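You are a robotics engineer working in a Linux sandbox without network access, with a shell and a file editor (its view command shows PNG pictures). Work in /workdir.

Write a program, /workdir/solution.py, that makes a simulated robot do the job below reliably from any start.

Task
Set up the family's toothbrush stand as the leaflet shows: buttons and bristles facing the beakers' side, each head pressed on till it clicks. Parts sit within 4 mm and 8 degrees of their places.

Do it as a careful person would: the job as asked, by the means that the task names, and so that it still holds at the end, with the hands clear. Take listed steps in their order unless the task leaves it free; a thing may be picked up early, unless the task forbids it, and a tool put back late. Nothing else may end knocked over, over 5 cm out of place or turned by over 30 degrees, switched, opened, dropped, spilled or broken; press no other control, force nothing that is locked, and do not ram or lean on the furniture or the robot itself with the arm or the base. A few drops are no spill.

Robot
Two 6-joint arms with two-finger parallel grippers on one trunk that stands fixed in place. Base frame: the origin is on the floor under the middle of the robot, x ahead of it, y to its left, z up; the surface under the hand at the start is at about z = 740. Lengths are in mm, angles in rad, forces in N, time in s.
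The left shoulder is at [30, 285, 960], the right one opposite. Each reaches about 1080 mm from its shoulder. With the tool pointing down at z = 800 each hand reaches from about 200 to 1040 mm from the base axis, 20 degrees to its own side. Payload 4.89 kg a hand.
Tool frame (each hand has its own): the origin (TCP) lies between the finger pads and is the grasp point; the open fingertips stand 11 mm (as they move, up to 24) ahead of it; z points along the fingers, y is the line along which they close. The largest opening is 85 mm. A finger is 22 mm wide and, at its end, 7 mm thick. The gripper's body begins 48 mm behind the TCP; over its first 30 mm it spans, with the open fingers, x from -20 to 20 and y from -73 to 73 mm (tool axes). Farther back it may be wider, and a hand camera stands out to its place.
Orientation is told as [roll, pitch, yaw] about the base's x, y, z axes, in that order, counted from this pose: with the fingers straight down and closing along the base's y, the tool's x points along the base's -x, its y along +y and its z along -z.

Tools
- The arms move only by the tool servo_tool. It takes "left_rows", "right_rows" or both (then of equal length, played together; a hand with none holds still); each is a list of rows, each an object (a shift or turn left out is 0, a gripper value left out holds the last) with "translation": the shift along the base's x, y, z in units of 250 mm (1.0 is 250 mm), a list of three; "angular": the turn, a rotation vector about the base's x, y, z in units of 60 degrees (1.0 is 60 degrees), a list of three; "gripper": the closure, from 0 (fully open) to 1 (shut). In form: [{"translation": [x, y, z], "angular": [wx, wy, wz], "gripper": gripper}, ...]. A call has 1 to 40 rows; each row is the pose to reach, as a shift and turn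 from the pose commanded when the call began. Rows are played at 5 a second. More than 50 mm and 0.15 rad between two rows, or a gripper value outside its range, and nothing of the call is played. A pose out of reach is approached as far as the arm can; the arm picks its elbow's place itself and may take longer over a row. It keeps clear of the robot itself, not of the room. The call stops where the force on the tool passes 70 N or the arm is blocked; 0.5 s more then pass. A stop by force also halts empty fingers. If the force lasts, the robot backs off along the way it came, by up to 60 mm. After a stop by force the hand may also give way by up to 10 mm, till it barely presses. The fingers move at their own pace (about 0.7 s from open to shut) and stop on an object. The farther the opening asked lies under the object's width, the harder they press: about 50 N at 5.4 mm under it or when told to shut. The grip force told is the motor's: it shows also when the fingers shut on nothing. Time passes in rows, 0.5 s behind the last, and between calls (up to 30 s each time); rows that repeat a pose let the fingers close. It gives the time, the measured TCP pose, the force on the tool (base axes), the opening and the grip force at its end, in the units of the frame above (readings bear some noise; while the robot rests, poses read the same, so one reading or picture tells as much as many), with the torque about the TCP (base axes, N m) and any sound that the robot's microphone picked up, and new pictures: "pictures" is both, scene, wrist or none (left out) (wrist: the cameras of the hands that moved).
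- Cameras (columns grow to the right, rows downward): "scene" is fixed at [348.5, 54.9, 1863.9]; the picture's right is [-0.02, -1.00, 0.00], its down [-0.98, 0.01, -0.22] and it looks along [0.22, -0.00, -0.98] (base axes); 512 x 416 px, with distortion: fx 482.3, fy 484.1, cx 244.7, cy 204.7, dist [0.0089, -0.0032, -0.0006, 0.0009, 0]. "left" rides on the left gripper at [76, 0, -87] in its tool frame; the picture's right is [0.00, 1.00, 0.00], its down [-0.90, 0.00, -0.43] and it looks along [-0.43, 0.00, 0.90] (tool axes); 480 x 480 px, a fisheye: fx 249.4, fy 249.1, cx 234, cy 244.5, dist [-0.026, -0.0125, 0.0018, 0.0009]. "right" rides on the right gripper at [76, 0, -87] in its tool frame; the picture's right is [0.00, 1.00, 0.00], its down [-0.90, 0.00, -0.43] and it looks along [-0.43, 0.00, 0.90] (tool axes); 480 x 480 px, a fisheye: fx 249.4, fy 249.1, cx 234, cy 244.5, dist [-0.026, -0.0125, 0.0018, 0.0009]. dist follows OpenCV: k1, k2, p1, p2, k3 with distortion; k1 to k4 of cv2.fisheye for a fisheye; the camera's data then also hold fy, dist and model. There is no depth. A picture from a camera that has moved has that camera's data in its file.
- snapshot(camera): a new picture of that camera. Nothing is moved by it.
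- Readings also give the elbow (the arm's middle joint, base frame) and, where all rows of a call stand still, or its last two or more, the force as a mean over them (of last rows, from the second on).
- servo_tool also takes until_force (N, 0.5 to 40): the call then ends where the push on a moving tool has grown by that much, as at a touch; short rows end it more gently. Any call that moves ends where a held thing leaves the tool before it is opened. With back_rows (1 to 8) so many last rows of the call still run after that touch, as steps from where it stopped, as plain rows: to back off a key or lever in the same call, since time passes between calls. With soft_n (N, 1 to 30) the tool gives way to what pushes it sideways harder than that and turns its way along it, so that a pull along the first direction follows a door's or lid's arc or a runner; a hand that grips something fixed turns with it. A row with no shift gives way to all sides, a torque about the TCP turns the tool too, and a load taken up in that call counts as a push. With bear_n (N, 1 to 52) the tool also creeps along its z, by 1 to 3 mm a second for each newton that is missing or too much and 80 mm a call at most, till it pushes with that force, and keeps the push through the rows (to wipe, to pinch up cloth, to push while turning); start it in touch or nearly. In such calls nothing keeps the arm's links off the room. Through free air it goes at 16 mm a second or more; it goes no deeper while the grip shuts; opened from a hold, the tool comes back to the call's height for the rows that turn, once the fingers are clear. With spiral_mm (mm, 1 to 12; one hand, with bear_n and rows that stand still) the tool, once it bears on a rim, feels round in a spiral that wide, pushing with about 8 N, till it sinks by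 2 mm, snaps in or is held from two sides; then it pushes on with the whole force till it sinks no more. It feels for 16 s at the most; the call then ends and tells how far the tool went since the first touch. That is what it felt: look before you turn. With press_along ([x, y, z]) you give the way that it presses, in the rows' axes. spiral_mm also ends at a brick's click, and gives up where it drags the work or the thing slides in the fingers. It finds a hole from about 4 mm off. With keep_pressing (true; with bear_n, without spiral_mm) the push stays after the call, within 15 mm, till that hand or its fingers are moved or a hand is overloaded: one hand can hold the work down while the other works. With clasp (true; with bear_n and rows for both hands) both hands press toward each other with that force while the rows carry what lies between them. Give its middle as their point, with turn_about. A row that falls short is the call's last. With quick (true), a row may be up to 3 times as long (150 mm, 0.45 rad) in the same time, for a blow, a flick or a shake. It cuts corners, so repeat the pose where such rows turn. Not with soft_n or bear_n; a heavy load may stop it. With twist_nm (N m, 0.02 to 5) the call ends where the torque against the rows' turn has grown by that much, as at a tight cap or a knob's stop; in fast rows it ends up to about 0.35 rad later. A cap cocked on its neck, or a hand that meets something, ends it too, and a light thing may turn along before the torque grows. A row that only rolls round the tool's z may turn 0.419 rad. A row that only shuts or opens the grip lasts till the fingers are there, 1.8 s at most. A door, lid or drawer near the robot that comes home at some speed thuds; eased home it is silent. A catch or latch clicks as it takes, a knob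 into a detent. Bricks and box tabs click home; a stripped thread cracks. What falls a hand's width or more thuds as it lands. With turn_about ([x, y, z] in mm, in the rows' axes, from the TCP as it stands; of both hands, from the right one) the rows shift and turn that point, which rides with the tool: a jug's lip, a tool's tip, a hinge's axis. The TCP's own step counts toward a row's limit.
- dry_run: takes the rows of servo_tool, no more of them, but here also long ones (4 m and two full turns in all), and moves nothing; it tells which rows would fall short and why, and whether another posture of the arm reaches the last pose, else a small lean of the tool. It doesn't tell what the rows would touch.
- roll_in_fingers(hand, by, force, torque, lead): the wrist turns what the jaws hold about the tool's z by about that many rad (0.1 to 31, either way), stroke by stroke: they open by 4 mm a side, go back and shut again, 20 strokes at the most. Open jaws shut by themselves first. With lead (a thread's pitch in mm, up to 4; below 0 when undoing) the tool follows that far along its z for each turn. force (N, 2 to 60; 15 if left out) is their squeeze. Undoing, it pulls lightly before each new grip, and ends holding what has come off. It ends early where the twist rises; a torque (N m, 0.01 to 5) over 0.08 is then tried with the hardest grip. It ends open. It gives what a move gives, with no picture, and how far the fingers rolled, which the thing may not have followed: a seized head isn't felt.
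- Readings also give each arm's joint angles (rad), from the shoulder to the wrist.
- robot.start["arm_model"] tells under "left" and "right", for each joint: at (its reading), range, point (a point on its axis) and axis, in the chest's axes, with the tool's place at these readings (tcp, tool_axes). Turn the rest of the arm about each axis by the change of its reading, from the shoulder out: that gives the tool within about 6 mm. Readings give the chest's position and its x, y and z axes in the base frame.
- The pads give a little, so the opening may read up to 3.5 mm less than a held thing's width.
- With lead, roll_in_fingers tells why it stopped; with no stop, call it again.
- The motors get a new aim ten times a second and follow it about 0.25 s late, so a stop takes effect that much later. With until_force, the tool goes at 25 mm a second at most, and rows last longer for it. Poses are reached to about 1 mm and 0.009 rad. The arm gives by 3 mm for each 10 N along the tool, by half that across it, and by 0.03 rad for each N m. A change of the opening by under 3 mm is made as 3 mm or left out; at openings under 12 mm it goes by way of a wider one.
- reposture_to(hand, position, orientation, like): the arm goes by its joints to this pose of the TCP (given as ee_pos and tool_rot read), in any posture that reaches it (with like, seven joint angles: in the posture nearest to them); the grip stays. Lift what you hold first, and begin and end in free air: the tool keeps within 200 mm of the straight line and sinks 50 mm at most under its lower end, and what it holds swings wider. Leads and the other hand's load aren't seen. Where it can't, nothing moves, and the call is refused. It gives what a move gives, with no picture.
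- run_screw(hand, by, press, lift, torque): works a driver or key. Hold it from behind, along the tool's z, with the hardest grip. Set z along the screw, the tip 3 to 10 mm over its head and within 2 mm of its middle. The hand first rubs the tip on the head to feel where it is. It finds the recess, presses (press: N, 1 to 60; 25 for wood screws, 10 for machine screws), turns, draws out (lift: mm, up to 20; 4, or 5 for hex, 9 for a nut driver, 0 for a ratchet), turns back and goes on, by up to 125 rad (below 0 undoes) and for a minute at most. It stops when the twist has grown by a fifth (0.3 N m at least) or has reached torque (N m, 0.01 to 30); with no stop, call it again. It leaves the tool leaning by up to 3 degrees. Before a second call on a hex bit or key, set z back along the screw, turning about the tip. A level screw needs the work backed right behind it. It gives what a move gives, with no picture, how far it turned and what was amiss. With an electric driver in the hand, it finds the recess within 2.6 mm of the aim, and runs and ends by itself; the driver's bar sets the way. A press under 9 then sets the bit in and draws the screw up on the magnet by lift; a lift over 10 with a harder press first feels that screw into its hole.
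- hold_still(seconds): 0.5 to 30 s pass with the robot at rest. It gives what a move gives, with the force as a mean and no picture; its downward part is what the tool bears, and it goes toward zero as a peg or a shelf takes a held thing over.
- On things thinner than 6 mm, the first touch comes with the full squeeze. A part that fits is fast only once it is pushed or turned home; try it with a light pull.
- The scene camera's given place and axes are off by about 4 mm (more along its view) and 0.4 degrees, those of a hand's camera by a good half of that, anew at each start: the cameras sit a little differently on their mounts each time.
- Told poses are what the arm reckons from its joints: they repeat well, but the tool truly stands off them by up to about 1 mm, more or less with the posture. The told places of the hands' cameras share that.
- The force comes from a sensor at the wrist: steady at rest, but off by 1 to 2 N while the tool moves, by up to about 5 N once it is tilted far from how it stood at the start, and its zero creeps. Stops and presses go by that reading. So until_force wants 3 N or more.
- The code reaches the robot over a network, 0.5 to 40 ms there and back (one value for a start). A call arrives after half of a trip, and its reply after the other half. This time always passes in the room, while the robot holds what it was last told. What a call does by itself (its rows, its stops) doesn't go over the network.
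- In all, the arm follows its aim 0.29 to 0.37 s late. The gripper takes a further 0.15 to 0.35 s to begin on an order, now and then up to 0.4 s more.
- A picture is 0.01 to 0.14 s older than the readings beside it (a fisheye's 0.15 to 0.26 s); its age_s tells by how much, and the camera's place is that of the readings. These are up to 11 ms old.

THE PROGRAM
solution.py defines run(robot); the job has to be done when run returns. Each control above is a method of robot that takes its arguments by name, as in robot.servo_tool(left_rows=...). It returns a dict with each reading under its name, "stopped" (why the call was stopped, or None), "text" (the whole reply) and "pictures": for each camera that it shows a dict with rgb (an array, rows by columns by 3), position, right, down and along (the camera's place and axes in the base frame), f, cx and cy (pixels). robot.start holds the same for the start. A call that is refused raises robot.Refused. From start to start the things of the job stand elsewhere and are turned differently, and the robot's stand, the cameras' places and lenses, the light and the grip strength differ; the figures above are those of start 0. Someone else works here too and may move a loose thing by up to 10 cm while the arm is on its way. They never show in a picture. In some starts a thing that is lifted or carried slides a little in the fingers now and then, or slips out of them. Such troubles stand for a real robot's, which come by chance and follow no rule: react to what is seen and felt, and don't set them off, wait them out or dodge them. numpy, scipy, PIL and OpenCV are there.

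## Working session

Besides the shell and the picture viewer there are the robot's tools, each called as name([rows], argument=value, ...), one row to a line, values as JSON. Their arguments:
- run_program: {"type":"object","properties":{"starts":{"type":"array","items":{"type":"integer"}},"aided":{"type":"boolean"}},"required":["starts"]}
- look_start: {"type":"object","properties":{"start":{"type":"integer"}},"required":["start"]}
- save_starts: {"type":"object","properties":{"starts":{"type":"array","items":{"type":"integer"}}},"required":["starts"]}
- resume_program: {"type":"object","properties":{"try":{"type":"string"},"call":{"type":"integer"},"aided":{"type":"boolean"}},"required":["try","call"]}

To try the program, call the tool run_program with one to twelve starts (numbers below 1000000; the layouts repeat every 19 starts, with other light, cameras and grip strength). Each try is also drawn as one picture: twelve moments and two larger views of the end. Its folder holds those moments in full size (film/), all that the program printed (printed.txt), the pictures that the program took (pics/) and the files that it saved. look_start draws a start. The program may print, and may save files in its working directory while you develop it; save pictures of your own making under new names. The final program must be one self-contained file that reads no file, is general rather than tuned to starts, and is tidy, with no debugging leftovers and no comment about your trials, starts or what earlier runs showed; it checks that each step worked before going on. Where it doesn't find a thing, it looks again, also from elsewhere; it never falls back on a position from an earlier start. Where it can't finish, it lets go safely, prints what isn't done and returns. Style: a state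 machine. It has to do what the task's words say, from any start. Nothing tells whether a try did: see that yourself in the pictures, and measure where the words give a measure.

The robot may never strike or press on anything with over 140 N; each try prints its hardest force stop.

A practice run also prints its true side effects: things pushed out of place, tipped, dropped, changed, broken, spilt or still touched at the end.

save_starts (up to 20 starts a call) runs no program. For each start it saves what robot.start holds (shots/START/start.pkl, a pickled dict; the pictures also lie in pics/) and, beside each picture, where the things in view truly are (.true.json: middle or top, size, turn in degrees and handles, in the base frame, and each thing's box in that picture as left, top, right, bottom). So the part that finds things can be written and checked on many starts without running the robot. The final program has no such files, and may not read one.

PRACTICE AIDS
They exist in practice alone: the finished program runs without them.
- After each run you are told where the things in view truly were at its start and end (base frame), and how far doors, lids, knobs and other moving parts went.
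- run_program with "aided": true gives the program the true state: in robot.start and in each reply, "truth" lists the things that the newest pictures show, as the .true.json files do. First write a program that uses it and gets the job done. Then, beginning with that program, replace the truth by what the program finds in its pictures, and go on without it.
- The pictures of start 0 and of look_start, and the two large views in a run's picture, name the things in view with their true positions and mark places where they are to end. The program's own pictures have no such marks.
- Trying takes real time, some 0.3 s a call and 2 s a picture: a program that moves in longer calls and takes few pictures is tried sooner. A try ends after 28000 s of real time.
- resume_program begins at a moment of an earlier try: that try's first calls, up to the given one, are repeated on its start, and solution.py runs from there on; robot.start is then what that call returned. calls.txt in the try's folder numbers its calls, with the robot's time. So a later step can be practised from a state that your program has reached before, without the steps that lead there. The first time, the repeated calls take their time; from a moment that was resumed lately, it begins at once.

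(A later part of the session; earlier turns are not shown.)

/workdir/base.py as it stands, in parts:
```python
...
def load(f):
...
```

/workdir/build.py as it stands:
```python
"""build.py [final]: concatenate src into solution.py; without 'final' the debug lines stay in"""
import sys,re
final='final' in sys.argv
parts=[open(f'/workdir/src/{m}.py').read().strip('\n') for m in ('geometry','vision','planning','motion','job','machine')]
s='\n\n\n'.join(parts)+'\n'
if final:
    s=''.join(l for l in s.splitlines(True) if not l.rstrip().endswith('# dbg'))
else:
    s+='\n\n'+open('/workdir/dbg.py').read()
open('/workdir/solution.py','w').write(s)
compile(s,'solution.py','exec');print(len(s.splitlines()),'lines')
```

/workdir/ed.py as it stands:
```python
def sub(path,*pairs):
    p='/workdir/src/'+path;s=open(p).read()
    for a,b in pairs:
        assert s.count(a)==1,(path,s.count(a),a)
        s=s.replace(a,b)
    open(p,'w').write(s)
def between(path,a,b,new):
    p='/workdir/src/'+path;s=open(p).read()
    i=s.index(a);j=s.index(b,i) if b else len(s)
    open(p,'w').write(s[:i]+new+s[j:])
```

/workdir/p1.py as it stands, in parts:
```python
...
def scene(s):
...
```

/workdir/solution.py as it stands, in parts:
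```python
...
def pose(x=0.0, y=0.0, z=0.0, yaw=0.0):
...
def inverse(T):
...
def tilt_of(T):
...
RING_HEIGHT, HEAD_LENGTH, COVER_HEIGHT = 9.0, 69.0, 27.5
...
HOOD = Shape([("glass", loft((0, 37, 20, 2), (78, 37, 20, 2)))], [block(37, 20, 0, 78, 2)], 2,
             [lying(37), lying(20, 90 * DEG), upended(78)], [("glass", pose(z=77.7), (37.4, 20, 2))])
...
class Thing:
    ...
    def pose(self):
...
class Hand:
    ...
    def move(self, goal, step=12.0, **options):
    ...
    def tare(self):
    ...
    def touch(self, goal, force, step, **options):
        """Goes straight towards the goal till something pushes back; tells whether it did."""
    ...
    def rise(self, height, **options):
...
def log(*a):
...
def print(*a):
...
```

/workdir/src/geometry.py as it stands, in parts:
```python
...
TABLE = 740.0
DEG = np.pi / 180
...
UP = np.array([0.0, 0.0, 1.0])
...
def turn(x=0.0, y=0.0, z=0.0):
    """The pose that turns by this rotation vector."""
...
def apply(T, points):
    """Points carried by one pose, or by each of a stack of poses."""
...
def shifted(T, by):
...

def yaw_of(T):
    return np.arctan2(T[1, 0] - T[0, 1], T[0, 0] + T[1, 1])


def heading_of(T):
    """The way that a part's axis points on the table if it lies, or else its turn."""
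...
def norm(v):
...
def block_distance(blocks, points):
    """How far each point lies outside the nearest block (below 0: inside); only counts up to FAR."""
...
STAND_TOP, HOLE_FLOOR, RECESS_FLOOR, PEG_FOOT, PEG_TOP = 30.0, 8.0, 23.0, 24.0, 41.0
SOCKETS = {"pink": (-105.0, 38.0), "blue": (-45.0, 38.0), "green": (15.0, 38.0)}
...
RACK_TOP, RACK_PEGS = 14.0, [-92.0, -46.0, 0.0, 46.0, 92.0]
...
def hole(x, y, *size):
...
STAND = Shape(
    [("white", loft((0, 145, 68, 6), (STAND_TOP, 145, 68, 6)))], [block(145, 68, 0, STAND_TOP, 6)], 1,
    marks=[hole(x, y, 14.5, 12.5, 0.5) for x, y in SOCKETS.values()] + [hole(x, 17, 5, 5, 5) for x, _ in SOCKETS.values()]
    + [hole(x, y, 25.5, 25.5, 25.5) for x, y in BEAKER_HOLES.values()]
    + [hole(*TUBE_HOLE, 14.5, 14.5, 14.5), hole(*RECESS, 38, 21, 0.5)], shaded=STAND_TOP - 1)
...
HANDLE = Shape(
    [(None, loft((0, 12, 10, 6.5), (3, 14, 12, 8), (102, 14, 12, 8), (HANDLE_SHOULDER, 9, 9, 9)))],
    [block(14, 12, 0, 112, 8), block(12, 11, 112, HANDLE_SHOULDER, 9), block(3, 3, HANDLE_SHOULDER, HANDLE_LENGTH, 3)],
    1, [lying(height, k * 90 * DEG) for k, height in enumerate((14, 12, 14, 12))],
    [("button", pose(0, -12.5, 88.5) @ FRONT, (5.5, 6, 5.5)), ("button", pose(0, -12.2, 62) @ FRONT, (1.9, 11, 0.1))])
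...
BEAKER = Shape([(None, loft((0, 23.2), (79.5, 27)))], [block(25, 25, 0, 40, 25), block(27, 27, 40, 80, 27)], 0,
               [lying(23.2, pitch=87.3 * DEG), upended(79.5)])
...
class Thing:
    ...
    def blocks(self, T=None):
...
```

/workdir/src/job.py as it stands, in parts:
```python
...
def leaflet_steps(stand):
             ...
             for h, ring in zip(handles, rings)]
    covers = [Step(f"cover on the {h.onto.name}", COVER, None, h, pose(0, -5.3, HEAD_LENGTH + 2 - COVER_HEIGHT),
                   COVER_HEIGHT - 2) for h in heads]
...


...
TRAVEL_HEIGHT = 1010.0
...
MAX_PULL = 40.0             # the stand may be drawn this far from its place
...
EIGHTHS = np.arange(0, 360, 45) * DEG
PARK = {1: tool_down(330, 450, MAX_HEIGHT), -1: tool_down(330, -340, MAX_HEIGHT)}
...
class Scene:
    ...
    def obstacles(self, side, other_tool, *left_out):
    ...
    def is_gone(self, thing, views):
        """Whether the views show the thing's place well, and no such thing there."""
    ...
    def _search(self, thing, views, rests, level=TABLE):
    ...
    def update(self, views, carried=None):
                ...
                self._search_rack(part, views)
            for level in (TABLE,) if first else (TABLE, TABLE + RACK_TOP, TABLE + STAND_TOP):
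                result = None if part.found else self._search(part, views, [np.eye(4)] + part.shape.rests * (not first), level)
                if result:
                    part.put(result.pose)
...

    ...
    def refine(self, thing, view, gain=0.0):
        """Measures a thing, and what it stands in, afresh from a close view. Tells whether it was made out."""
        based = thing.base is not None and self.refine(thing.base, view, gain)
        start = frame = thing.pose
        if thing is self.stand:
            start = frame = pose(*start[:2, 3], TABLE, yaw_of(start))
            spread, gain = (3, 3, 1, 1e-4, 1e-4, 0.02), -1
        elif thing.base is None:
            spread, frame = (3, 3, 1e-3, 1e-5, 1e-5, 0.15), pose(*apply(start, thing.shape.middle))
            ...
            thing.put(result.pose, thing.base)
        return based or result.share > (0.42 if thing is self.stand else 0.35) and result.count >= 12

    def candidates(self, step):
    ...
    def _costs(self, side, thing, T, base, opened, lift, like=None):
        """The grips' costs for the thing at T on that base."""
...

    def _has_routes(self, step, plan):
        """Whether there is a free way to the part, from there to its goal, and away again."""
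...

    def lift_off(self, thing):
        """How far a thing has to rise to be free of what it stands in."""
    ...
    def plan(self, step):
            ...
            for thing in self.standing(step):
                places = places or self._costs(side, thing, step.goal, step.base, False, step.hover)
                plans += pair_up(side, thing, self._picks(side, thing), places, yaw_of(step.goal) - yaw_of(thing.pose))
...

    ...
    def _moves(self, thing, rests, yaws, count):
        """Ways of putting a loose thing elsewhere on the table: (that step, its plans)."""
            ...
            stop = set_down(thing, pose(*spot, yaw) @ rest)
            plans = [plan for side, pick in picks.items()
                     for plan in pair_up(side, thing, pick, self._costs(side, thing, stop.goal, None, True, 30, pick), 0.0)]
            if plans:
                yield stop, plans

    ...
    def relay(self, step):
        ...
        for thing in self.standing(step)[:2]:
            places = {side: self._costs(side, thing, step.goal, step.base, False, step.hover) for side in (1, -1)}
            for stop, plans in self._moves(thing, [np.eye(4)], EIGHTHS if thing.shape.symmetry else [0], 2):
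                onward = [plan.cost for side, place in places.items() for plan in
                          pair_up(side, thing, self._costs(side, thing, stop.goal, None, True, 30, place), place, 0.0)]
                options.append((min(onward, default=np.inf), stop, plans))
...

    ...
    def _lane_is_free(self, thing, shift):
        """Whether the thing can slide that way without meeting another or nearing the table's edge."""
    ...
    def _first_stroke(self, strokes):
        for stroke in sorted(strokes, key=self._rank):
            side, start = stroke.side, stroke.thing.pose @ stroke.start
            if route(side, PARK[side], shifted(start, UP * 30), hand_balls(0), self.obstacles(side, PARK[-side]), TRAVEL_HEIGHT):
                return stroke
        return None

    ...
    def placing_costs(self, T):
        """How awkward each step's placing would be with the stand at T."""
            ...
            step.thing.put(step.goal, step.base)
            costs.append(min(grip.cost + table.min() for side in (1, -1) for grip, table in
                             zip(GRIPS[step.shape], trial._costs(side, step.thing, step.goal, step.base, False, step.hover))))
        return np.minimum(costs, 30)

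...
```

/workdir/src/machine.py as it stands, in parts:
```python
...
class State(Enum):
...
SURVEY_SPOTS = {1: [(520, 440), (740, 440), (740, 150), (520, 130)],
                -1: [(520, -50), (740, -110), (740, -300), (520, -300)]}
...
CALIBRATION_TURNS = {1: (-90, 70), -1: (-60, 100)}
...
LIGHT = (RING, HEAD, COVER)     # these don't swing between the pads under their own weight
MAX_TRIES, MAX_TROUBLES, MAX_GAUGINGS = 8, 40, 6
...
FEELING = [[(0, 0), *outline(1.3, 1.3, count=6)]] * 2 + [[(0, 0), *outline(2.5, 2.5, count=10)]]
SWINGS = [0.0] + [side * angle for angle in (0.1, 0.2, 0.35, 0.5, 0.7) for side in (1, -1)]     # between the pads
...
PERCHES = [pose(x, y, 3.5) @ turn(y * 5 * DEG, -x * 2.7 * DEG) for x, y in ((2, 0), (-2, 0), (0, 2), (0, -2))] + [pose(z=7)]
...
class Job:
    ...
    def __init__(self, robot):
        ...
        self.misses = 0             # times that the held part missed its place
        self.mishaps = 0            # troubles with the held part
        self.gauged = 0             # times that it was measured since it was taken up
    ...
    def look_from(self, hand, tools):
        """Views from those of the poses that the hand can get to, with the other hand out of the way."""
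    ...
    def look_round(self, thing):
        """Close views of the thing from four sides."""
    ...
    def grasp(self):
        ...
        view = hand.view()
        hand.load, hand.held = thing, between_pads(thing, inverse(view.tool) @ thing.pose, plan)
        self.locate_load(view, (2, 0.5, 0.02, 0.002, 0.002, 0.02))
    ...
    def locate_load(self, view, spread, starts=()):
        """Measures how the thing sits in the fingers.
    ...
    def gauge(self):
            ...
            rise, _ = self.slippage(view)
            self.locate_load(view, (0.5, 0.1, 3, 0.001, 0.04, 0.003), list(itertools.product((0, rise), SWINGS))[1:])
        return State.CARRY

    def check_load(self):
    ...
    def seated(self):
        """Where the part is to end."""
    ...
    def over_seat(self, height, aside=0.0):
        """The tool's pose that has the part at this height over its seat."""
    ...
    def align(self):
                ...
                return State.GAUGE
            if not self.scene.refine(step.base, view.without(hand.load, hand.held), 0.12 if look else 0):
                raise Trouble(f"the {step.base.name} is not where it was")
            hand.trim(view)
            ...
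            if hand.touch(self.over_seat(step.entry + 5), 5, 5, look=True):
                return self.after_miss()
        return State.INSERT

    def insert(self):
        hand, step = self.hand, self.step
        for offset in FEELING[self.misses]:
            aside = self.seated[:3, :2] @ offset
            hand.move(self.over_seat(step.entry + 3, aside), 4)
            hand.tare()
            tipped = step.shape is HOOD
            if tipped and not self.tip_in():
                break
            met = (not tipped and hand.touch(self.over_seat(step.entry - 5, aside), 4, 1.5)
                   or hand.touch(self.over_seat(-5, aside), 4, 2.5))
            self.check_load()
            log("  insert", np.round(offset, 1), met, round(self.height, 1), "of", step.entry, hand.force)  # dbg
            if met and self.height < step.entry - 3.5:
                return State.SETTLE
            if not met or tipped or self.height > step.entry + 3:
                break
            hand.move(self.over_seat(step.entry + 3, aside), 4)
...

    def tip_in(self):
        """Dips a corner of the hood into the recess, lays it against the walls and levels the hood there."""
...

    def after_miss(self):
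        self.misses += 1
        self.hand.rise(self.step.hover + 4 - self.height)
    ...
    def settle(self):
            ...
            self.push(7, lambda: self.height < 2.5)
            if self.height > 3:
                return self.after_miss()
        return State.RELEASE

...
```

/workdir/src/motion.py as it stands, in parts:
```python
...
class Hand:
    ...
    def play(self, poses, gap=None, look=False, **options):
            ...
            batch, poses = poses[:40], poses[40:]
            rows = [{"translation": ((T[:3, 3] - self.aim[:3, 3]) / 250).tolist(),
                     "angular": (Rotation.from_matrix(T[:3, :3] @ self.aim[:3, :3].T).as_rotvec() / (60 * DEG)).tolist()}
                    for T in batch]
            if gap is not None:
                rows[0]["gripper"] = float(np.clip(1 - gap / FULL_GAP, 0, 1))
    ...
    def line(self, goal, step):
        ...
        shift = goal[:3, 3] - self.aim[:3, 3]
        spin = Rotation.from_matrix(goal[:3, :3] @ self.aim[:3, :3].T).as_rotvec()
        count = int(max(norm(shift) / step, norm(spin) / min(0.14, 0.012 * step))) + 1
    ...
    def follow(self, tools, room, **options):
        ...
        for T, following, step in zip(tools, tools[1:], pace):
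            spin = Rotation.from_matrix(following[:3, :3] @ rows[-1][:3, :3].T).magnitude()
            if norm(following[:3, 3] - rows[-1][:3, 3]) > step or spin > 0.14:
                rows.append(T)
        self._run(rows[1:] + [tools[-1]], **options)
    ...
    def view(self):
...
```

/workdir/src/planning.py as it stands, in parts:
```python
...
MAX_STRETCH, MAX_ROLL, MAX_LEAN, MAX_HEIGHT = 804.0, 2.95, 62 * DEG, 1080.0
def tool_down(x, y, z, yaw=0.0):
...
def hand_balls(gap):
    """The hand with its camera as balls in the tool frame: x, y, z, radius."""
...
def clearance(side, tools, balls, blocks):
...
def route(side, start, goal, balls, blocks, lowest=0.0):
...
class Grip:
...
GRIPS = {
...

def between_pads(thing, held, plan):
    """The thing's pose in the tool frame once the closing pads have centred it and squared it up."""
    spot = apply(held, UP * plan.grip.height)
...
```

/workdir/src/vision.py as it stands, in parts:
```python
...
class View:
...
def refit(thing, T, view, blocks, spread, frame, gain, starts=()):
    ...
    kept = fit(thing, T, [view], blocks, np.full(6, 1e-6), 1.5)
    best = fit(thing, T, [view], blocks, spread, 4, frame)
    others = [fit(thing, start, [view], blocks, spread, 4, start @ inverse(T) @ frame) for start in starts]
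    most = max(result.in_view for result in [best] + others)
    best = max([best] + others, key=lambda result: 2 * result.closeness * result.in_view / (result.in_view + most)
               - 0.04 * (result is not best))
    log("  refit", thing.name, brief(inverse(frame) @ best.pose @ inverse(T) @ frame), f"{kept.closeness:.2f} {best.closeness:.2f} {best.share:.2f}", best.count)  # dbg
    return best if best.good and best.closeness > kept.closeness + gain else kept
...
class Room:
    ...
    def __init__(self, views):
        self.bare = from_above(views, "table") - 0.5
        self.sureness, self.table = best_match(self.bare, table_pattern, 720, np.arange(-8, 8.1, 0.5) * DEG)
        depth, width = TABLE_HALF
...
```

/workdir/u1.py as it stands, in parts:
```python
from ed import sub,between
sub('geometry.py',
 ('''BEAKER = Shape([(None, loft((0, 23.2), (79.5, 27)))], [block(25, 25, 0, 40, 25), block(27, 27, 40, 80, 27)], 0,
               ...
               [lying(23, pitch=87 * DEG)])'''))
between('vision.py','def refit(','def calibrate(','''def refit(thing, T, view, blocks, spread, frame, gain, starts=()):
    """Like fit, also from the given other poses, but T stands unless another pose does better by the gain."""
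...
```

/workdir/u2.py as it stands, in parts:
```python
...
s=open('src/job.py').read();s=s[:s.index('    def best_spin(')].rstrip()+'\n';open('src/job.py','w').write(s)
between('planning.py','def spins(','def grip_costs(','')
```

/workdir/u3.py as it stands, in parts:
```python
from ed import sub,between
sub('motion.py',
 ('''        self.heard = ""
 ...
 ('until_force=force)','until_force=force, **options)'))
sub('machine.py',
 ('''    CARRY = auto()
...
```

```bash
cd /workdir && cat > u13.py <<'EOF'
from ed import *
sub('vision.py',
("""    best = max([best] + others, key=lambda result: 2 * result.closeness * result.in_view / (result.in_view + most)
               - 0.04 * (result is not best))
""", """
    def merit(result):
        doubt = 0.04 + 0.35 * max(tilt_of(inverse(T) @ result.pose) - 0.1, 0)
        return 2 * result.closeness * result.in_view / (result.in_view + most) - doubt * (result is not plain)

    best = max([plain] + others, key=merit)
"""),
("    best = fit(thing, T, [view], blocks, spread, 4, frame)\n", "    plain = fit(thing, T, [view], blocks, spread, 4, frame)\n"),
("for result in [best] + others)", "for result in [plain] + others)"))
sub('job.py',
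("pose(0, -5.3, HEAD_LENGTH", "pose(0, -4.5, HEAD_LENGTH"),
("""        return based or result.share > (0.42 if thing is self.stand else 0.35) and result.count >= 12
""", """        if thing is self.stand:
            return result.share > 0.42 or result.in_view < 25
        return based or result.share > 0.35 and result.count >= 12
"""),
("Tells whether it was made out.", "Tells whether the view bears it out."))
sub('machine.py',
("""view.without(hand.load, hand.held), 0.12 if look else 0):
""", """view.without(hand.load, hand.held), 0.12 if look else 0) and not look:
"""),
("""            self.locate_load(view, (0.5, 0.1, 3, 0.001, 0.04, 0.003), list(itertools.product((0, rise), SWINGS))[1:])
""", """            starts = itertools.product((0, rise), [0] if hand.load.shape in LIGHT else SWINGS)
            self.locate_load(view, (0.5, 0.1, 3, 0.001, 0.04, 0.003), list(starts)[1:])
"""),
("""        self.mishaps = 0            # troubles""", """        self.offsets = []           # at which it is yet to be offered
        self.mishaps = 0            # troubles"""),
("""                return self.after_miss()
        return State.INSERT
""", """                return self.after_miss()
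        self.offsets = [(0, 0)] if step.shape is HOOD else list(FEELING[self.misses])
        return State.INSERT
"""),
("""            if self.height > 3:
                return self.after_miss()
""", """            if self.height > 3:
                return self.feel_on()
"""),
("""    def after_miss(self):
""", """    def feel_on(self):
        \"\"\"Draws the part back, to offer it a little to the side.\"\"\"
        if not self.offsets:
            return self.after_miss()
        self.hand.rise(self.step.entry + 3 - self.height)
        return State.INSERT

    def after_miss(self):
"""))
between('machine.py', "    def insert(self):", "    def tip_in", '''    def insert(self):
        hand, step = self.hand, self.step
        aside = self.seated[:3, :2] @ self.offsets.pop(0)
        hand.move(self.over_seat(step.entry + 3, aside), 4)
        hand.tare()
        tipped = step.shape is HOOD
        if tipped and not self.tip_in():
            return self.after_miss()
        met = (not tipped and hand.touch(self.over_seat(step.entry - 5, aside), 4, 1.5)
               or hand.touch(self.over_seat(-5, aside), 4, 2.5))
        self.check_load()
        log("  insert", np.round(aside[:2], 1), met, round(self.height, 1), "of", step.entry, hand.force)  # dbg
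        if not met or self.height > step.entry + 3:
            return self.after_miss()
        return State.SETTLE if self.height < step.entry - 3.5 else self.feel_on()

''')
EOF
python u13.py && python build.py && sed -n 272,287p src/vision.py && python build.py final && awk 'length>125{print FILENAME": "FNR": "length}' solution.py && wc -l solution.py && python -m pyflakes solution.py 2>&1 | head
```

```text
2333 lines
def refit(thing, T, view, blocks, spread, frame, gain, starts=()):
    """Like fit, also from the given other poses, but T stands unless another pose does better by the gain."""
    kept = fit(thing, T, [view], blocks, np.full(6, 1e-6), 1.5)
    plain = fit(thing, T, [view], blocks, spread, 4, frame)
    others = [fit(thing, start, [view], blocks, spread, 4, start @ inverse(T) @ frame) for start in starts]
    most = max(result.in_view for result in [plain] + others)

    def merit(result):
        doubt = 0.04 + 0.35 * max(tilt_of(inverse(T) @ result.pose) - 0.1, 0)
        return 2 * result.closeness * result.in_view / (result.in_view + most) - doubt * (result is not plain)

    best = max([plain] + others, key=merit)
    log("  refit", thing.name, brief(inverse(frame) @ best.pose @ inverse(T) @ frame), f"{kept.closeness:.2f} {best.closeness:.2f} {best.share:.2f}", best.count)  # dbg
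    return best if best.good and best.closeness > kept.closeness + gain else kept


2264 lines
solution.py: 702: 133
solution.py: 733: 126
solution.py: 1319: 126
solution.py: 1421: 126
solution.py: 1464: 127
solution.py: 1501: 127
solution.py: 1525: 127
solution.py: 1615: 132
solution.py: 1621: 130
solution.py: 1623: 129
solution.py: 1638: 129
solution.py: 1678: 126
solution.py: 1685: 136
solution.py: 1689: 134
solution.py: 1843: 129
solution.py: 2193: 131
2264 solution.py
python3.13: No module named pyflakes
```

```bash
cd /workdir && awk 'length>120{print FNR": "$0}' solution.py | cut -c1-150; python - <<'EOF'
import ast,re,collections
src=open('solution.py').read();t=ast.parse(src)
names=collections.Counter(re.findall(r'[A-Za-z_]\w*',src))
defs=set()
for n in ast.walk(t):
    if isinstance(n,(ast.FunctionDef,ast.ClassDef)): defs.add(n.name)
    if isinstance(n,ast.Name) and isinstance(n.ctx,ast.Store): defs.add(n.id)
    if isinstance(n,ast.Attribute) and isinstance(n.ctx,ast.Store): defs.add(n.attr)
    if isinstance(n,ast.alias): defs.add((n.asname or n.name).split('.')[0])
print('once:',sorted(d for d in defs if names[d]<2))
for f in ast.walk(t):
    if isinstance(f,ast.FunctionDef):
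        st={n.id for n in ast.walk(f) if isinstance(n,ast.Name) and isinstance(n.ctx,ast.Store)}|{a.arg for a in f.args.args}
        ld={n.id for n in ast.walk(f) if isinstance(n,ast.Name) and isinstance(n.ctx,ast.Load)}
        u=st-ld-{'_','self'}
        if u: print(f.name,u)
print(re.findall(r'.*\b(?:log|keep|brief|dbg)\b.*',src))
EOF
```

```text
194:     marks=[hole(x, y, 14.5, 12.5, 0.5) for x, y in SOCKETS.values()] + [hole(x, 17, 5, 5, 5) for x, _ in SOCKETS.values()]
375:             hull = cv2.convexHull(np.round(self.project(apply(self.tool @ held, piece.reshape(-1, 3)))).astype(np.int32))
543:     """Moves the pose till the thing's edges lie on the pictures'; spread is the leeway along and about the frame's axes."""
621:             grid = np.array(list(itertools.product(np.linspace(-1, 1, 21), np.linspace(-1, 1, 7 if shape is STAND else 2))))
702:                                 for x, y in ((s * (half[0] - inset), a * (half[1] - 4)), (a * (half[0] - 4), s * (half[1] - inset)))]
733:         start = pose(x, y, floor, heading_of(T) + quarter * np.pi / 2) @ shifted(rest, -apply(rest, shape.middle) * [1, 1, 0])
775:             poses = grid_round(T, middle, reach, 5, np.array([-1, 0, 1]) * min(reach, 10) * 0.6 * DEG if turnable else [0])
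795: CELLS = np.stack(np.meshgrid(np.arange(200, 1420, CELL), np.arange(-900, 900, CELL), [TABLE], indexing="ij"), -1)[:, :, 0]
1051: TILTS = np.array([0] + [side * angle for angle in (10, 20, 30, 40, 50, 60, 90, 120, 135, 150) for side in (1, -1)]) * DEG
1069:     HOOD: [Grip(turns, height, 10, width, 3.2) for turns, width in ((ACROSS, 74), (LENGTHWISE, 40)) for height in (55, 25)],
1204:                      "angular": (Rotation.from_matrix(T[:3, :3] @ self.aim[:3, :3].T).as_rotvec() / (60 * DEG)).tolist()}
1319:     """The step of putting a part on the table. The fingers that right a ring stand out under it, so it drops the last bit."""
1357:     return max(top, apply(T, thing.shape.corners)[:, 2].max()) + 10 - apply(tool, [[-11, 0, 24], [11, 0, 24]])[:, 2].min()
1421:         on = [top * (block_distance(base.blocks(), low) < 0) for base, top in ((self.stand, STAND_TOP), (self.rack, RACK_TOP))
1439:                 result = fit(head, face_forward(head, T, views, blocks), views, blocks, (1.5, 1.5, 1e-3, 1e-5, 1e-5, 0.1), 3)
1464:                 result = None if part.found else self._search(part, views, [np.eye(4)] + part.shape.rests * (not first), level)
1501:             result = refit(thing, start, view, blocks, spread, frame, gain, [fit(thing, start, [view], blocks, reach=12).pose])
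1525:                           self.obstacles(side, PARK[-side], thing, *touching), [b for t in touching for b in t.blocks()], like)
1541:         return bool(route(side, shifted(pick, UP * self.lift_off(thing)), shifted(place, UP * step.hover), loaded, others))
1583:                      for plan in pair_up(side, thing, pick, self._costs(side, thing, stop.goal, None, True, 30, pick), 0.0)]
1614:         for stop, plans in self._moves(thing, [rest for rest in thing.shape.rests if rest[2, 2] > -0.5], EIGHTHS[2:7], 3):
1615:             onward = [table[:, slanting].min() for side in (1, -1) for table in self._costs(side, thing, stop.goal, None, True, 30)]
1621:         points = np.vstack([apply(T, list(itertools.product(*[np.linspace(-half, half, int(half / 5) + 2) for half in size[:3]])))
1623:         others = self.blocks(thing, *[part for part in self.parts if part.base not in (None, self.rack) and thing is self.stand])
1631:             cost = np.max([pose_cost(side, shifted(starts, shift * k), 60, 0, blocks, []) for k in np.linspace(0, 1, 5)], 0)
1638:             if route(side, PARK[side], shifted(start, UP * 30), hand_balls(0), self.obstacles(side, PARK[-side]), TRAVEL_HEIGHT):
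1678:                              zip(GRIPS[step.shape], trial._costs(side, step.thing, step.goal, step.base, False, step.hover))))
1685:         holes = [step.goal @ pose(z=STAND_TOP - HOLE_FLOOR - 14) for step in self.open_steps if step.shape is BEAKER and not step.stray]
1689:             gain = self._lane_is_free(stand, way * MAX_PULL) and np.sum(now - self.placing_costs(shifted(stand.pose, way * MAX_PULL)))
1754: PERCHES = [pose(x, y, 3.5) @ turn(y * 5 * DEG, -x * 2.7 * DEG) for x, y in ((2, 0), (-2, 0), (0, 2), (0, -2))] + [pose(z=7)]
1843:             views += self.look_from(hand, [tool_down(x + dx, y + dy, MAX_HEIGHT, yaw * DEG) for x, y in SURVEY_SPOTS[hand.side]])
1857:         views += self.look_from(hand, [tool_down(min(x, 740), y, 1030, yaw * DEG) for yaw in CALIBRATION_TURNS[hand.side]])
1874:             if not step.has_base or self.tries[step] >= MAX_TRIES or any(earlier.thing is None for earlier in step.after):
1969:         unsure = tilt_of(thing.pose) > 10 * DEG or block_distance(self.scene.stand.blocks(), thing.pose[None, :3, 3])[0] < 2
2103:         room = clearance(hand.side, leaning, hand_balls(round(hand.gap)), self.scene.obstacles(hand.side, PARK[-hand.side]))
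2193:         if result.share < 0.3 and self.scene.is_gone(thing, [view]) and self.scene.is_gone(thing, [view] + self.look_round(thing)):
2197:         backwards = thing.shape is HANDLE and np.diff(front_votes(thing, [self.seated, turned], [view], blocks))[0] > 0.03
once: ['__post_init__', 'align', 'approach', 'carry', 'examine', 'finish', 'gauge', 'insert', 'recover', 'run', 'settle', 'sureness', 'survey', 'verify']
between_pads {'thing'}
['        keep = points[:, 2] > thing.shape.shaded', '                keep &= [cv2.pointPolygonTest(border, tuple(q), False) < 0 for q in flat(points + outward).tolist()]', '        edges.append((colour, points[keep], outward[keep]))', '        signal = 2 * np.log(rgb.min(-1) + 0.3)', '                light = np.log(rgb[..., :2].sum(-1) + 0.05)', '            keep = (area > 0.15 * size[0] * size[1]) & (area < 3 * size[1] * size[2]) & allowed(found)', '            spots += list(found[keep & ~hidden_by(blocks, view.eye, found)])', '            raise Impasse(f"the {hand.load.name} doesn\'t keep still in the fingers")']
```

```bash
cd /workdir && sed -n 1,132p src/vision.py; sed -n 406,428p src/vision.py; sed -n 336,344p src/vision.py
```

```text
# ---------------------------------------------------------------- pictures

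# colour: (hue, hue tolerance in degrees, saturation where it begins and where it is sure)
HUES = {"pink": (-14, 16, 0.14, 0.3), "red": (3, 10, 0.35, 0.55), "wood": (36, 12, 0.14, 0.26),
        "yellow": (50, 14, 0.25, 0.45), "green": (130, 26, 0.12, 0.26), "teal": (180, 15, 0.25, 0.45),
        "blue": (212, 16, 0.22, 0.4), "bristle": (216, 22, 0.12, 0.3), "purple": (274, 24, 0.15, 0.3)}


class View:
    """One picture of a hand camera: its geometry, and its colours measured against the table's grey."""

    def __init__(self, picture, hand):
        told = np.eye(4)
        told[:3, :3] = Rotation.from_matrix(np.array([picture[k] for k in ("right", "down", "along")]).T).as_matrix()
        told[:3, 3] = picture["position"]
        self.hand = hand
        self.tool = told @ inverse(CAMERA_MOUNT)
        self.focal = np.array([picture["f"], picture.get("fy", picture["f"])])
        self.centre = np.array([picture["cx"], picture["cy"]])
        self.lens = np.r_[np.array(picture["dist"])[3::-1], 1.0]
        self.open = self._open_pixels(picture["rgb"], hand.gap)
        self.rgb = np.ascontiguousarray(picture["rgb"])
        self.grey = self._table_grey(self.rgb)
        self._maps = {}

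    @property
    def camera(self):
        return self.tool @ self.hand.mount

    @property
    def eye(self):
        return self.camera[:3, 3]

    def project(self, points):
        camera = self.camera
        q = (points - camera[:3, 3]) @ camera[:3, :3]
        off = np.hypot(q[..., 0], q[..., 1]) + 1e-9
        angle = np.minimum(np.arctan2(off, q[..., 2]), 1.6)
        return q[..., :2] * (angle * np.polyval(self.lens, angle ** 2) / off)[..., None] * self.focal + self.centre

    def on_level(self, pixels, z):
        """Where the pixels' rays meet the level z."""
        q = (np.asarray(pixels, float) - self.centre) / self.focal
        angle = bent = norm(q) + 1e-9
        for _ in range(6):
            angle = bent / np.polyval(self.lens, angle ** 2)
        ray = np.concatenate([q * (np.sin(angle) / bent)[..., None], np.cos(angle)[..., None]], -1)
        ray = ray @ self.camera[:3, :3].T
        return self.eye + ray * ((z - self.eye[2]) / np.minimum(ray[..., 2], -1e-3))[..., None]

    @staticmethod
    def sample(image, pixels):
        flat = np.asarray(pixels, np.float32).reshape(-1, 2)
        rows = np.resize(flat, (len(flat) // 1024 + 1, 1024, 2))
        values = cv2.remap(image, rows, None, cv2.INTER_LINEAR).reshape((-1,) + image.shape[2:])
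        return values[:len(flat)].reshape(pixels.shape[:-1] + image.shape[2:])

    def shows(self, colour, pixels):
        return self.sample(self.map(colour), pixels) / np.float32(255)

    def is_open(self, pixels):
        return self.sample(self.open, pixels) == 255

    def _open_pixels(self, rgb, gap):
        """255 where the picture shows the room: inside the lens' circle and beside the gripper."""
        mask = np.zeros(rgb.shape[:2], np.uint8)
        cv2.circle(mask, (rgb.shape[1] // 2, rgb.shape[0] // 2), int(self.focal[0]), 255, -1)
        for a, b, thick, wide in hand_bars(gap) + [((-42, -100), (42, -100), 22, 34)]:
            a, b = np.array(a), np.array(b)
            along = unit(b - a) * thick
            across = np.array([-along[1], along[0]])
            stops = np.linspace(a - along, b + along, 4)
            for ends in zip(stops, stops[1:]):
                corners = [(x, *(end + side * across)) for end in ends for side in (1, -1) for x in (wide, 0, -wide)]
                pixels = self.project(apply(self.tool, corners))
                cv2.fillConvexPoly(mask, cv2.convexHull(np.round(pixels).astype(np.int32)), 0)
        return cv2.erode(mask, np.ones((5, 5), np.uint8), borderValue=0)

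    def without(self, thing, held):
        """The same view with the thing that the hand holds blanked out."""
        if thing is None:
            return self
        view = copy.copy(self)
        view.open = self.open.copy()
        for _, piece in thing.pieces:
            hull = cv2.convexHull(np.round(self.project(apply(self.tool @ held, piece.reshape(-1, 3)))).astype(np.int32))
            cv2.fillConvexPoly(view.open, hull, 0)
            cv2.polylines(view.open, [hull], True, 0, 5)
        return view

    def _table_grey(self, rgb):
        v, u = np.mgrid[2:rgb.shape[0]:4, 2:rgb.shape[1]:4]
        spots = self.on_level(np.stack([u, v], -1), TABLE)
        usable = self.open[v, u] > 0
        near = usable & (np.abs(spots[..., 0] - 760) < 300) & (np.abs(spots[..., 1] - 50) < 620)
        colours = rgb[v, u][near if near.sum() > 600 else usable].astype(float) + 1
        dull = colours[colours.min(1) > 0.7 * colours.max(1)]
        level = dull.mean(1)
        dark = np.percentile(level, 20)
        return np.median(dull[(level > 0.8 * dark) & (level < 1.45 * dark)], 0).astype(np.float32)

    def map(self, colour):
        """How much each pixel is of that colour, from 0 to 255."""
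        if colour not in self._maps:
            self._maps[colour] = (255 * self._measure(colour)).astype(np.uint8)
        return self._maps[colour]

    def _measure(self, colour):
        smooth = cv2.GaussianBlur(self.rgb / self.grey, (0, 0), 1.2 if colour == "glass" else 0.6)
        hue, saturation, value = cv2.split(cv2.cvtColor(smooth, cv2.COLOR_RGB2HSV))
        grey = ramp(saturation, 0.27, 0.17)
        if colour == "white":
            return grey * ramp(value, 1.3, 1.75)
        if colour == "pale":
            return grey * ramp(value, 1.05, 1.45)
        if colour == "bright":
            return grey * ramp(value, 1.55, 1.85)
        if colour == "table":
            return ramp(saturation, 0.22, 0.14) * ramp(value, 1.55, 1.3) * ramp(value, 0.35, 0.5)
        if colour == "glass":
            tint = (smooth[..., 2] + 0.5 * smooth[..., 1] - 1.5 * smooth[..., 0]) / (value + 0.05)
            return ramp(tint, 0.04, 0.14) * ramp(saturation, 0.42, 0.3) * ramp(np.abs(wrap(hue - 203, 360)), 55, 35)
        middle, tolerance, weak, strong = HUES[colour]
        in_hue = ramp(np.abs(wrap(hue - middle, 360)), 1.5 * tolerance, tolerance)
        return in_hue * ramp(saturation, weak, strong) * ramp(value, 0.15, 0.3)

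    def sees(self, points, blocks=(), margin=1.0):
        return self.is_open(self.project(points)) & ~hidden_by(blocks, self.eye, points, margin)


# ---------------------------------------------------------------- fitting a thing's edges

def opening_votes(thing, T, views, blocks):
    """From -1 to 1: how much the pictures show a cover or the hood to be open at its foot rather than at its top."""
    half, t = thing.shape.corners.max(0), np.linspace(-1, 1, 9)
    votes = []
    for view in views:
        cues = []
        for z, outward in ((0, -T[:3, 2]), (half[2], T[:3, 2])):
            facing = unit(view.eye - apply(T, UP * z)) @ outward
            points = apply(T, [[(x, y, z) for s in (1, -1) for a in t
                                for x, y in ((s * (half[0] - inset), a * (half[1] - 4)), (a * (half[0] - 4), s * (half[1] - inset)))]
                               for inset in ((0.3, 0.9, 1.5, 2.8, 3.5) if thing.shape is COVER else (5, 10, 15))])
            rgb = view.sample(view.rgb, view.project(points)) / view.grey
            if view.sees(points, blocks).mean() < 0.7 or (facing if thing.shape is COVER else abs(facing)) < 0.25:
                cues.append(np.nan)
            elif thing.shape is COVER:      # an open end has a rim that is brighter than the inside
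                light = np.log(rgb[..., :2].sum(-1) + 0.05)
                cues.append(np.mean(light[:3].max(0) - light[3:].mean(0)) / 0.1 - 1)
            else:                           # through an open end one wall tints the table, elsewhere two do
                cues.append(np.median(rgb @ [1.5, -0.5, -1]) / 0.06)
        if np.isfinite(cues).any() if thing.shape is COVER else np.isfinite(cues).all():
            votes.append(np.clip(np.subtract(*np.nan_to_num(cues)), -1, 1))
    return np.mean(votes) if votes else 0.0

            rim = np.linspace(-1, 1, 9)
            rim = np.array([(a, b) for side in (1, -1) for t in rim for a, b in ((side, t), (t, side))])
            inside = np.vstack([inside, np.c_[rim * (half[:2] - 6), np.full(len(rim), half[2])]])
            outside = np.c_[rim * (half[:2] + 10), np.full(len(rim), half[2] / 2)]
            for _, frame, size in shape.marks:
                inside = inside[(np.abs(inside[:, :2] - frame[:2, 3]) > np.add(size[:2], 2)).any(1)]
                if 14 < size[0] < 30:
                    outside = np.vstack([outside, apply(frame, np.c_[outline(*size, 8) / 2, np.zeros(8)])])
        else:
```

```bash
cd /workdir && cat > u14.py <<'EOF'
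from ed import *
sub('geometry.py',
("""    marks=[hole(x, y, 14.5, 12.5, 0.5) for x, y in SOCKETS.values()] + [hole(x, 17, 5, 5, 5) for x, _ in SOCKETS.values()]
""", """    marks=[hole(x, y, 14.5, 12.5, 0.5) for x, y in SOCKETS.values()]
    + [hole(x, 17, 5, 5, 5) for x, _ in SOCKETS.values()]
"""))
sub('vision.py',
("""            hull = cv2.convexHull(np.round(self.project(apply(self.tool @ held, piece.reshape(-1, 3)))).astype(np.int32))
""", """            pixels = self.project(apply(self.tool @ held, piece.reshape(-1, 3)))
            hull = cv2.convexHull(np.round(pixels).astype(np.int32))
"""),
("""on the pictures'; spread is the leeway along and about the frame's axes.""", """on the pictures'; spread is its leeway in the frame's axes."""),
("""            grid = np.array(list(itertools.product(np.linspace(-1, 1, 21), np.linspace(-1, 1, 7 if shape is STAND else 2))))
""", """            lines = np.linspace(-1, 1, 7 if shape is STAND else 2)
            grid = np.array(list(itertools.product(np.linspace(-1, 1, 21), lines)))
"""),
("""                                for x, y in ((s * (half[0] - inset), a * (half[1] - 4)), (a * (half[0] - 4), s * (half[1] - inset)))]
""", """                                for x, y in ((s * (half[0] - inset), a * (half[1] - 4)),
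                                             (a * (half[0] - 4), s * (half[1] - inset)))]
"""),
("""        start = pose(x, y, floor, heading_of(T) + quarter * np.pi / 2) @ shifted(rest, -apply(rest, shape.middle) * [1, 1, 0])
""", """        centred = shifted(rest, -apply(rest, shape.middle) * [1, 1, 0])
        start = pose(x, y, floor, heading_of(T) + quarter * np.pi / 2) @ centred
"""),
("""            poses = grid_round(T, middle, reach, 5, np.array([-1, 0, 1]) * min(reach, 10) * 0.6 * DEG if turnable else [0])
""", """            turns = np.array([-1, 0, 1]) * min(reach, 10) * 0.6 * DEG if turnable else [0]
            poses = grid_round(T, middle, reach, 5, turns)
"""),
("""CELLS = np.stack(np.meshgrid(np.arange(200, 1420, CELL), np.arange(-900, 900, CELL), [TABLE], indexing="ij"), -1)[:, :, 0]
""", """CELLS = np.stack(np.meshgrid(np.arange(200, 1420, CELL), np.arange(-900, 900, CELL), [TABLE],
                             indexing="ij"), -1)[:, :, 0]
"""),
("self.sureness, self.table =", "_, self.table ="))
sub('planning.py',
("""TILTS = np.array([0] + [side * angle for angle in (10, 20, 30, 40, 50, 60, 90, 120, 135, 150) for side in (1, -1)]) * DEG
""", """TILTS = np.r_[0, np.outer((10, 20, 30, 40, 50, 60, 90, 120, 135, 150), (1, -1)).ravel()] * DEG
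"""),
("""    HOOD: [Grip(turns, height, 10, width, 3.2) for turns, width in ((ACROSS, 74), (LENGTHWISE, 40)) for height in (55, 25)],
""", """    HOOD: [Grip(turns, height, 10, width, 3.2)
           for turns, width in ((ACROSS, 74), (LENGTHWISE, 40)) for height in (55, 25)],
"""),
("def between_pads(thing, held, plan):\n    \"\"\"The thing's pose", "def between_pads(held, plan):\n    \"\"\"A part's pose"))
sub('motion.py',
("""            rows = [{"translation": ((T[:3, 3] - self.aim[:3, 3]) / 250).tolist(),
                     "angular": (Rotation.from_matrix(T[:3, :3] @ self.aim[:3, :3].T).as_rotvec() / (60 * DEG)).tolist()}
                    for T in batch]
""", """            rows = [{"translation": ((T[:3, 3] - self.aim[:3, 3]) / 250).tolist(),
                     "angular": (spin_between(self.aim, T) / (60 * DEG)).tolist()} for T in batch]
"""),
("spin = Rotation.from_matrix(goal[:3, :3] @ self.aim[:3, :3].T).as_rotvec()", "spin = spin_between(self.aim, goal)"),
("""            spin = Rotation.from_matrix(following[:3, :3] @ rows[-1][:3, :3].T).magnitude()
            if norm(following[:3, 3] - rows[-1][:3, 3]) > step or spin > 0.14:
""", """            if norm((following - rows[-1])[:3, 3]) > step or norm(spin_between(rows[-1], following)) > 0.14:
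"""))
sub('geometry.py', ("def yaw_of(T):", '''def spin_between(start, goal):
    """The rotation vector that turns the one pose into the other."""
    return Rotation.from_matrix(goal[:3, :3] @ start[:3, :3].T).as_rotvec()


def yaw_of(T):'''))
sub('job.py',
("""The step of putting a part on the table. The fingers that right a ring stand out under it, so it drops the last bit.""", """The step of putting a part on the table. A righted ring drops the last bit, as the fingers stand out under it."""),
("""    return max(top, apply(T, thing.shape.corners)[:, 2].max()) + 10 - apply(tool, [[-11, 0, 24], [11, 0, 24]])[:, 2].min()
""", """    tips = apply(tool, [[-11, 0, 24], [11, 0, 24]])
    return max(top, apply(T, thing.shape.corners)[:, 2].max()) + 10 - tips[:, 2].min()
"""),
("""        on = [top * (block_distance(base.blocks(), low) < 0) for base, top in ((self.stand, STAND_TOP), (self.rack, RACK_TOP))
              if base.found]
""", """        on = [base.shape.height * (block_distance(base.blocks(), low) < 0)
              for base in (self.stand, self.rack) if base.found]
"""),
("""                result = fit(head, face_forward(head, T, views, blocks), views, blocks, (1.5, 1.5, 1e-3, 1e-5, 1e-5, 0.1), 3)
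""", """                start = face_forward(head, T, views, blocks)
                result = fit(head, start, views, blocks, (1.5, 1.5, 1e-3, 1e-5, 1e-5, 0.1), 3)
"""),
("""            for level in (TABLE,) if first else (TABLE, TABLE + RACK_TOP, TABLE + STAND_TOP):
                result = None if part.found else self._search(part, views, [np.eye(4)] + part.shape.rests * (not first), level)
""", """            rests = [np.eye(4)] + ([] if first else part.shape.rests)
            for level in (TABLE,) if first else (TABLE, TABLE + RACK_TOP, TABLE + STAND_TOP):
                result = None if part.found else self._search(part, views, rests, level)
"""),
("""            result = refit(thing, start, view, blocks, spread, frame, gain, [fit(thing, start, [view], blocks, reach=12).pose])
""", """            farther = fit(thing, start, [view], blocks, reach=12).pose
            result = refit(thing, start, view, blocks, spread, frame, gain, [farther])
"""),
("""                          self.obstacles(side, PARK[-side], thing, *touching), [b for t in touching for b in t.blocks()], like)
""", """                          self.obstacles(side, PARK[-side], thing, *touching),
                          [b for t in touching for b in t.blocks()], like)
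"""),
("""        return bool(route(side, shifted(pick, UP * self.lift_off(thing)), shifted(place, UP * step.hover), loaded, others))
""", """        lifted, hovering = shifted(pick, UP * self.lift_off(thing)), shifted(place, UP * step.hover)
        return bool(route(side, lifted, hovering, loaded, others))
"""),
("""            plans = [plan for side, pick in picks.items()
                     for plan in pair_up(side, thing, pick, self._costs(side, thing, stop.goal, None, True, 30, pick), 0.0)]
""", """            plans = [plan for side, pick in picks.items()
                     for plan in pair_up(side, thing, pick, self._on_table(side, thing, stop, pick), 0.0)]
"""),
("pair_up(side, thing, self._costs(side, thing, stop.goal, None, True, 30, place), place, 0.0)]", "pair_up(side, thing, self._on_table(side, thing, stop, place), place, 0.0)]"),
("""    def _has_routes(""", """    def _on_table(self, side, thing, stop, like=None):
        return self._costs(side, thing, stop.goal, None, True, 30, like)

    def _has_routes("""),
("""        for stop, plans in self._moves(thing, [rest for rest in thing.shape.rests if rest[2, 2] > -0.5], EIGHTHS[2:7], 3):
            onward = [table[:, slanting].min() for side in (1, -1) for table in self._costs(side, thing, stop.goal, None, True, 30)]
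""", """        on_a_side = [rest for rest in thing.shape.rests if rest[2, 2] > -0.5]
        for stop, plans in self._moves(thing, on_a_side, EIGHTHS[2:7], 3):
            onward = [table[:, slanting].min() for side in (1, -1) for table in self._on_table(side, thing, stop)]
"""),
("""        points = np.vstack([apply(T, list(itertools.product(*[np.linspace(-half, half, int(half / 5) + 2) for half in size[:3]])))
                            for T, size in thing.blocks()])
        others = self.blocks(thing, *[part for part in self.parts if part.base not in (None, self.rack) and thing is self.stand])
""", """        points = np.vstack([apply(T, list(itertools.product(*[np.linspace(-h, h, int(h / 5) + 2) for h in size[:3]])))
                            for T, size in thing.blocks()])
        riding = [part for part in self.parts if thing is self.stand and part.base not in (None, self.rack)]
        others = self.blocks(thing, *riding)
"""),
("""            cost = np.max([pose_cost(side, shifted(starts, shift * k), 60, 0, blocks, []) for k in np.linspace(0, 1, 5)], 0)
""", """            cost = np.max([pose_cost(side, shifted(starts, shift * k / 4), 60, 0, blocks, []) for k in range(5)], 0)
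"""),
("""            side, start = stroke.side, stroke.thing.pose @ stroke.start
            if route(side, PARK[side], shifted(start, UP * 30), hand_balls(0), self.obstacles(side, PARK[-side]), TRAVEL_HEIGHT):
""", """            side, over = stroke.side, shifted(stroke.thing.pose @ stroke.start, UP * 30)
            if route(side, PARK[side], over, hand_balls(0), self.obstacles(side, PARK[-side]), TRAVEL_HEIGHT):
"""),
("""            costs.append(min(grip.cost + table.min() for side in (1, -1) for grip, table in
                             zip(GRIPS[step.shape], trial._costs(side, step.thing, step.goal, step.base, False, step.hover))))
""", """            costs.append(min(grip.cost + table.min() for side in (1, -1)
                             for grip, table in zip(GRIPS[step.shape], trial._places(side, step.thing, step))))
"""),
("places = places or self._costs(side, thing, step.goal, step.base, False, step.hover)", "places = places or self._places(side, thing, step)"),
("{side: self._costs(side, thing, step.goal, step.base, False, step.hover) for side in (1, -1)}", "{side: self._places(side, thing, step) for side in (1, -1)}"),
("""    def _on_table(""", """    def _places(self, side, thing, step):
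        return self._costs(side, thing, step.goal, step.base, False, step.hover)

    def _on_table("""),
("""        holes = [step.goal @ pose(z=STAND_TOP - HOLE_FLOOR - 14) for step in self.open_steps if step.shape is BEAKER and not step.stray]
""", """        holes = [step.goal @ pose(z=STAND_TOP - HOLE_FLOOR - 14)
                 for step in self.open_steps if step.shape is BEAKER and not step.stray]
"""),
("""            gain = self._lane_is_free(stand, way * MAX_PULL) and np.sum(now - self.placing_costs(shifted(stand.pose, way * MAX_PULL)))
""", """            pull = way * MAX_PULL
            gain = self._lane_is_free(stand, pull) and np.sum(now - self.placing_costs(shifted(stand.pose, pull)))
"""))
sub('machine.py',
("""PERCHES = [pose(x, y, 3.5) @ turn(y * 5 * DEG, -x * 2.7 * DEG) for x, y in ((2, 0), (-2, 0), (0, 2), (0, -2))] + [pose(z=7)]
""", """PERCHES = [pose(x, y, 3.5) @ turn(y * 5 * DEG, -x * 2.7 * DEG) for x, y in ((2, 0), (-2, 0), (0, 2), (0, -2))]
PERCHES.append(pose(z=7))
"""),
("""            views += self.look_from(hand, [tool_down(x + dx, y + dy, MAX_HEIGHT, yaw * DEG) for x, y in SURVEY_SPOTS[hand.side]])
""", """            tools = [tool_down(x + dx, y + dy, MAX_HEIGHT, yaw * DEG) for x, y in SURVEY_SPOTS[hand.side]]
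            views += self.look_from(hand, tools)
"""),
("""        views += self.look_from(hand, [tool_down(min(x, 740), y, 1030, yaw * DEG) for yaw in CALIBRATION_TURNS[hand.side]])
""", """        tools = [tool_down(min(x, 740), y, 1030, yaw * DEG) for yaw in CALIBRATION_TURNS[hand.side]]
        views += self.look_from(hand, tools)
"""),
("""            if not step.has_base or self.tries[step] >= MAX_TRIES or any(earlier.thing is None for earlier in step.after):
""", """            if not step.is_due or self.tries[step] >= MAX_TRIES:
"""),
("between_pads(thing, inverse(view.tool)", "between_pads(inverse(view.tool)"),
("""        unsure = tilt_of(thing.pose) > 10 * DEG or block_distance(self.scene.stand.blocks(), thing.pose[None, :3, 3])[0] < 2
""", """        in_stand = block_distance(self.scene.stand.blocks(), thing.pose[None, :3, 3])[0] < 2
        unsure = in_stand or tilt_of(thing.pose) > 10 * DEG
"""),
("""        room = clearance(hand.side, leaning, hand_balls(round(hand.gap)), self.scene.obstacles(hand.side, PARK[-hand.side]))
""", """        blocks = self.scene.obstacles(hand.side, PARK[-hand.side])
        room = clearance(hand.side, leaning, hand_balls(round(hand.gap)), blocks)
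"""),
("""        if result.share < 0.3 and self.scene.is_gone(thing, [view]) and self.scene.is_gone(thing, [view] + self.look_round(thing)):
""", """        unseen = result.share < 0.3 and self.scene.is_gone(thing, [view])
        if unseen and self.scene.is_gone(thing, [view] + self.look_round(thing)):
"""),
("""        backwards = thing.shape is HANDLE and np.diff(front_votes(thing, [self.seated, turned], [view], blocks))[0] > 0.03
""", """        backwards = (thing.shape is HANDLE
                     and np.diff(front_votes(thing, [self.seated, turned], [view], blocks))[0] > 0.03)
"""))
sub('job.py', ("""    @property
    def goal(self):""", """    @property
    def is_due(self):
        return self.has_base and all(earlier.thing for earlier in self.after)

    @property
    def goal(self):"""))
EOF
python u14.py && python build.py final && awk 'length>120{print FNR": "$0}' solution.py | cut -c1-150; grep -n "between_pads\|sureness" *.py | grep -v "^u\|^solution" | head; ls shots | head -30 | tr '\n' ' '; ls runs/010_start3 runs/010_start3/pics 2>/dev/null | head -8; timeout 500 python p1.py 3 2>&1 | tail -3 | cut -c1-250
```

```text
2302 lines
w6.py:7:    print(s,round(room.sureness,2),room.table[:2,3],round(np.degrees(yaw_of(room.table)),1),'leaf',lf.pose[:2,3],round(np.degrees(yaw_of(lf.pose)),1),'lean',np.degrees(Rotation.from_matrix((inverse(lf.pose)@f.pose)[:3,:3]).as_rotvec())[0].round(1),f.pose[:3,3],round(f.share,2),round(time.time()-t0,1))
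0 1 10 11 12 13 14 15 16 17 18 2 3 4 5 6 7 8 9 runs/010_start3:
calls.txt
film.png
printed.txt
solution.py
3 ha:L0(0.2) ha:L0+20(2.9) ha:L0+20(3.0) ri:L0(0.0) ri:R0(0.0) ri:L0+30(3.7) he:R0+10(1.5) he:R0(0.7) he:R0(0.3) co:L0(0.0) co:L0(0.1) co:L0(0.1) he:R0(0.3) he:R0(2.2) ho:R0(0.0) be:L0+10(1.1) be:L0+10(1.0) tu:R0(0.2) 6.6
```

```bash
cd /workdir && cp -r src src_023 && cp solution.py final_023.py && grep -cE "practice|# dbg|pickle|open\(" solution.py
```

```text
4
```

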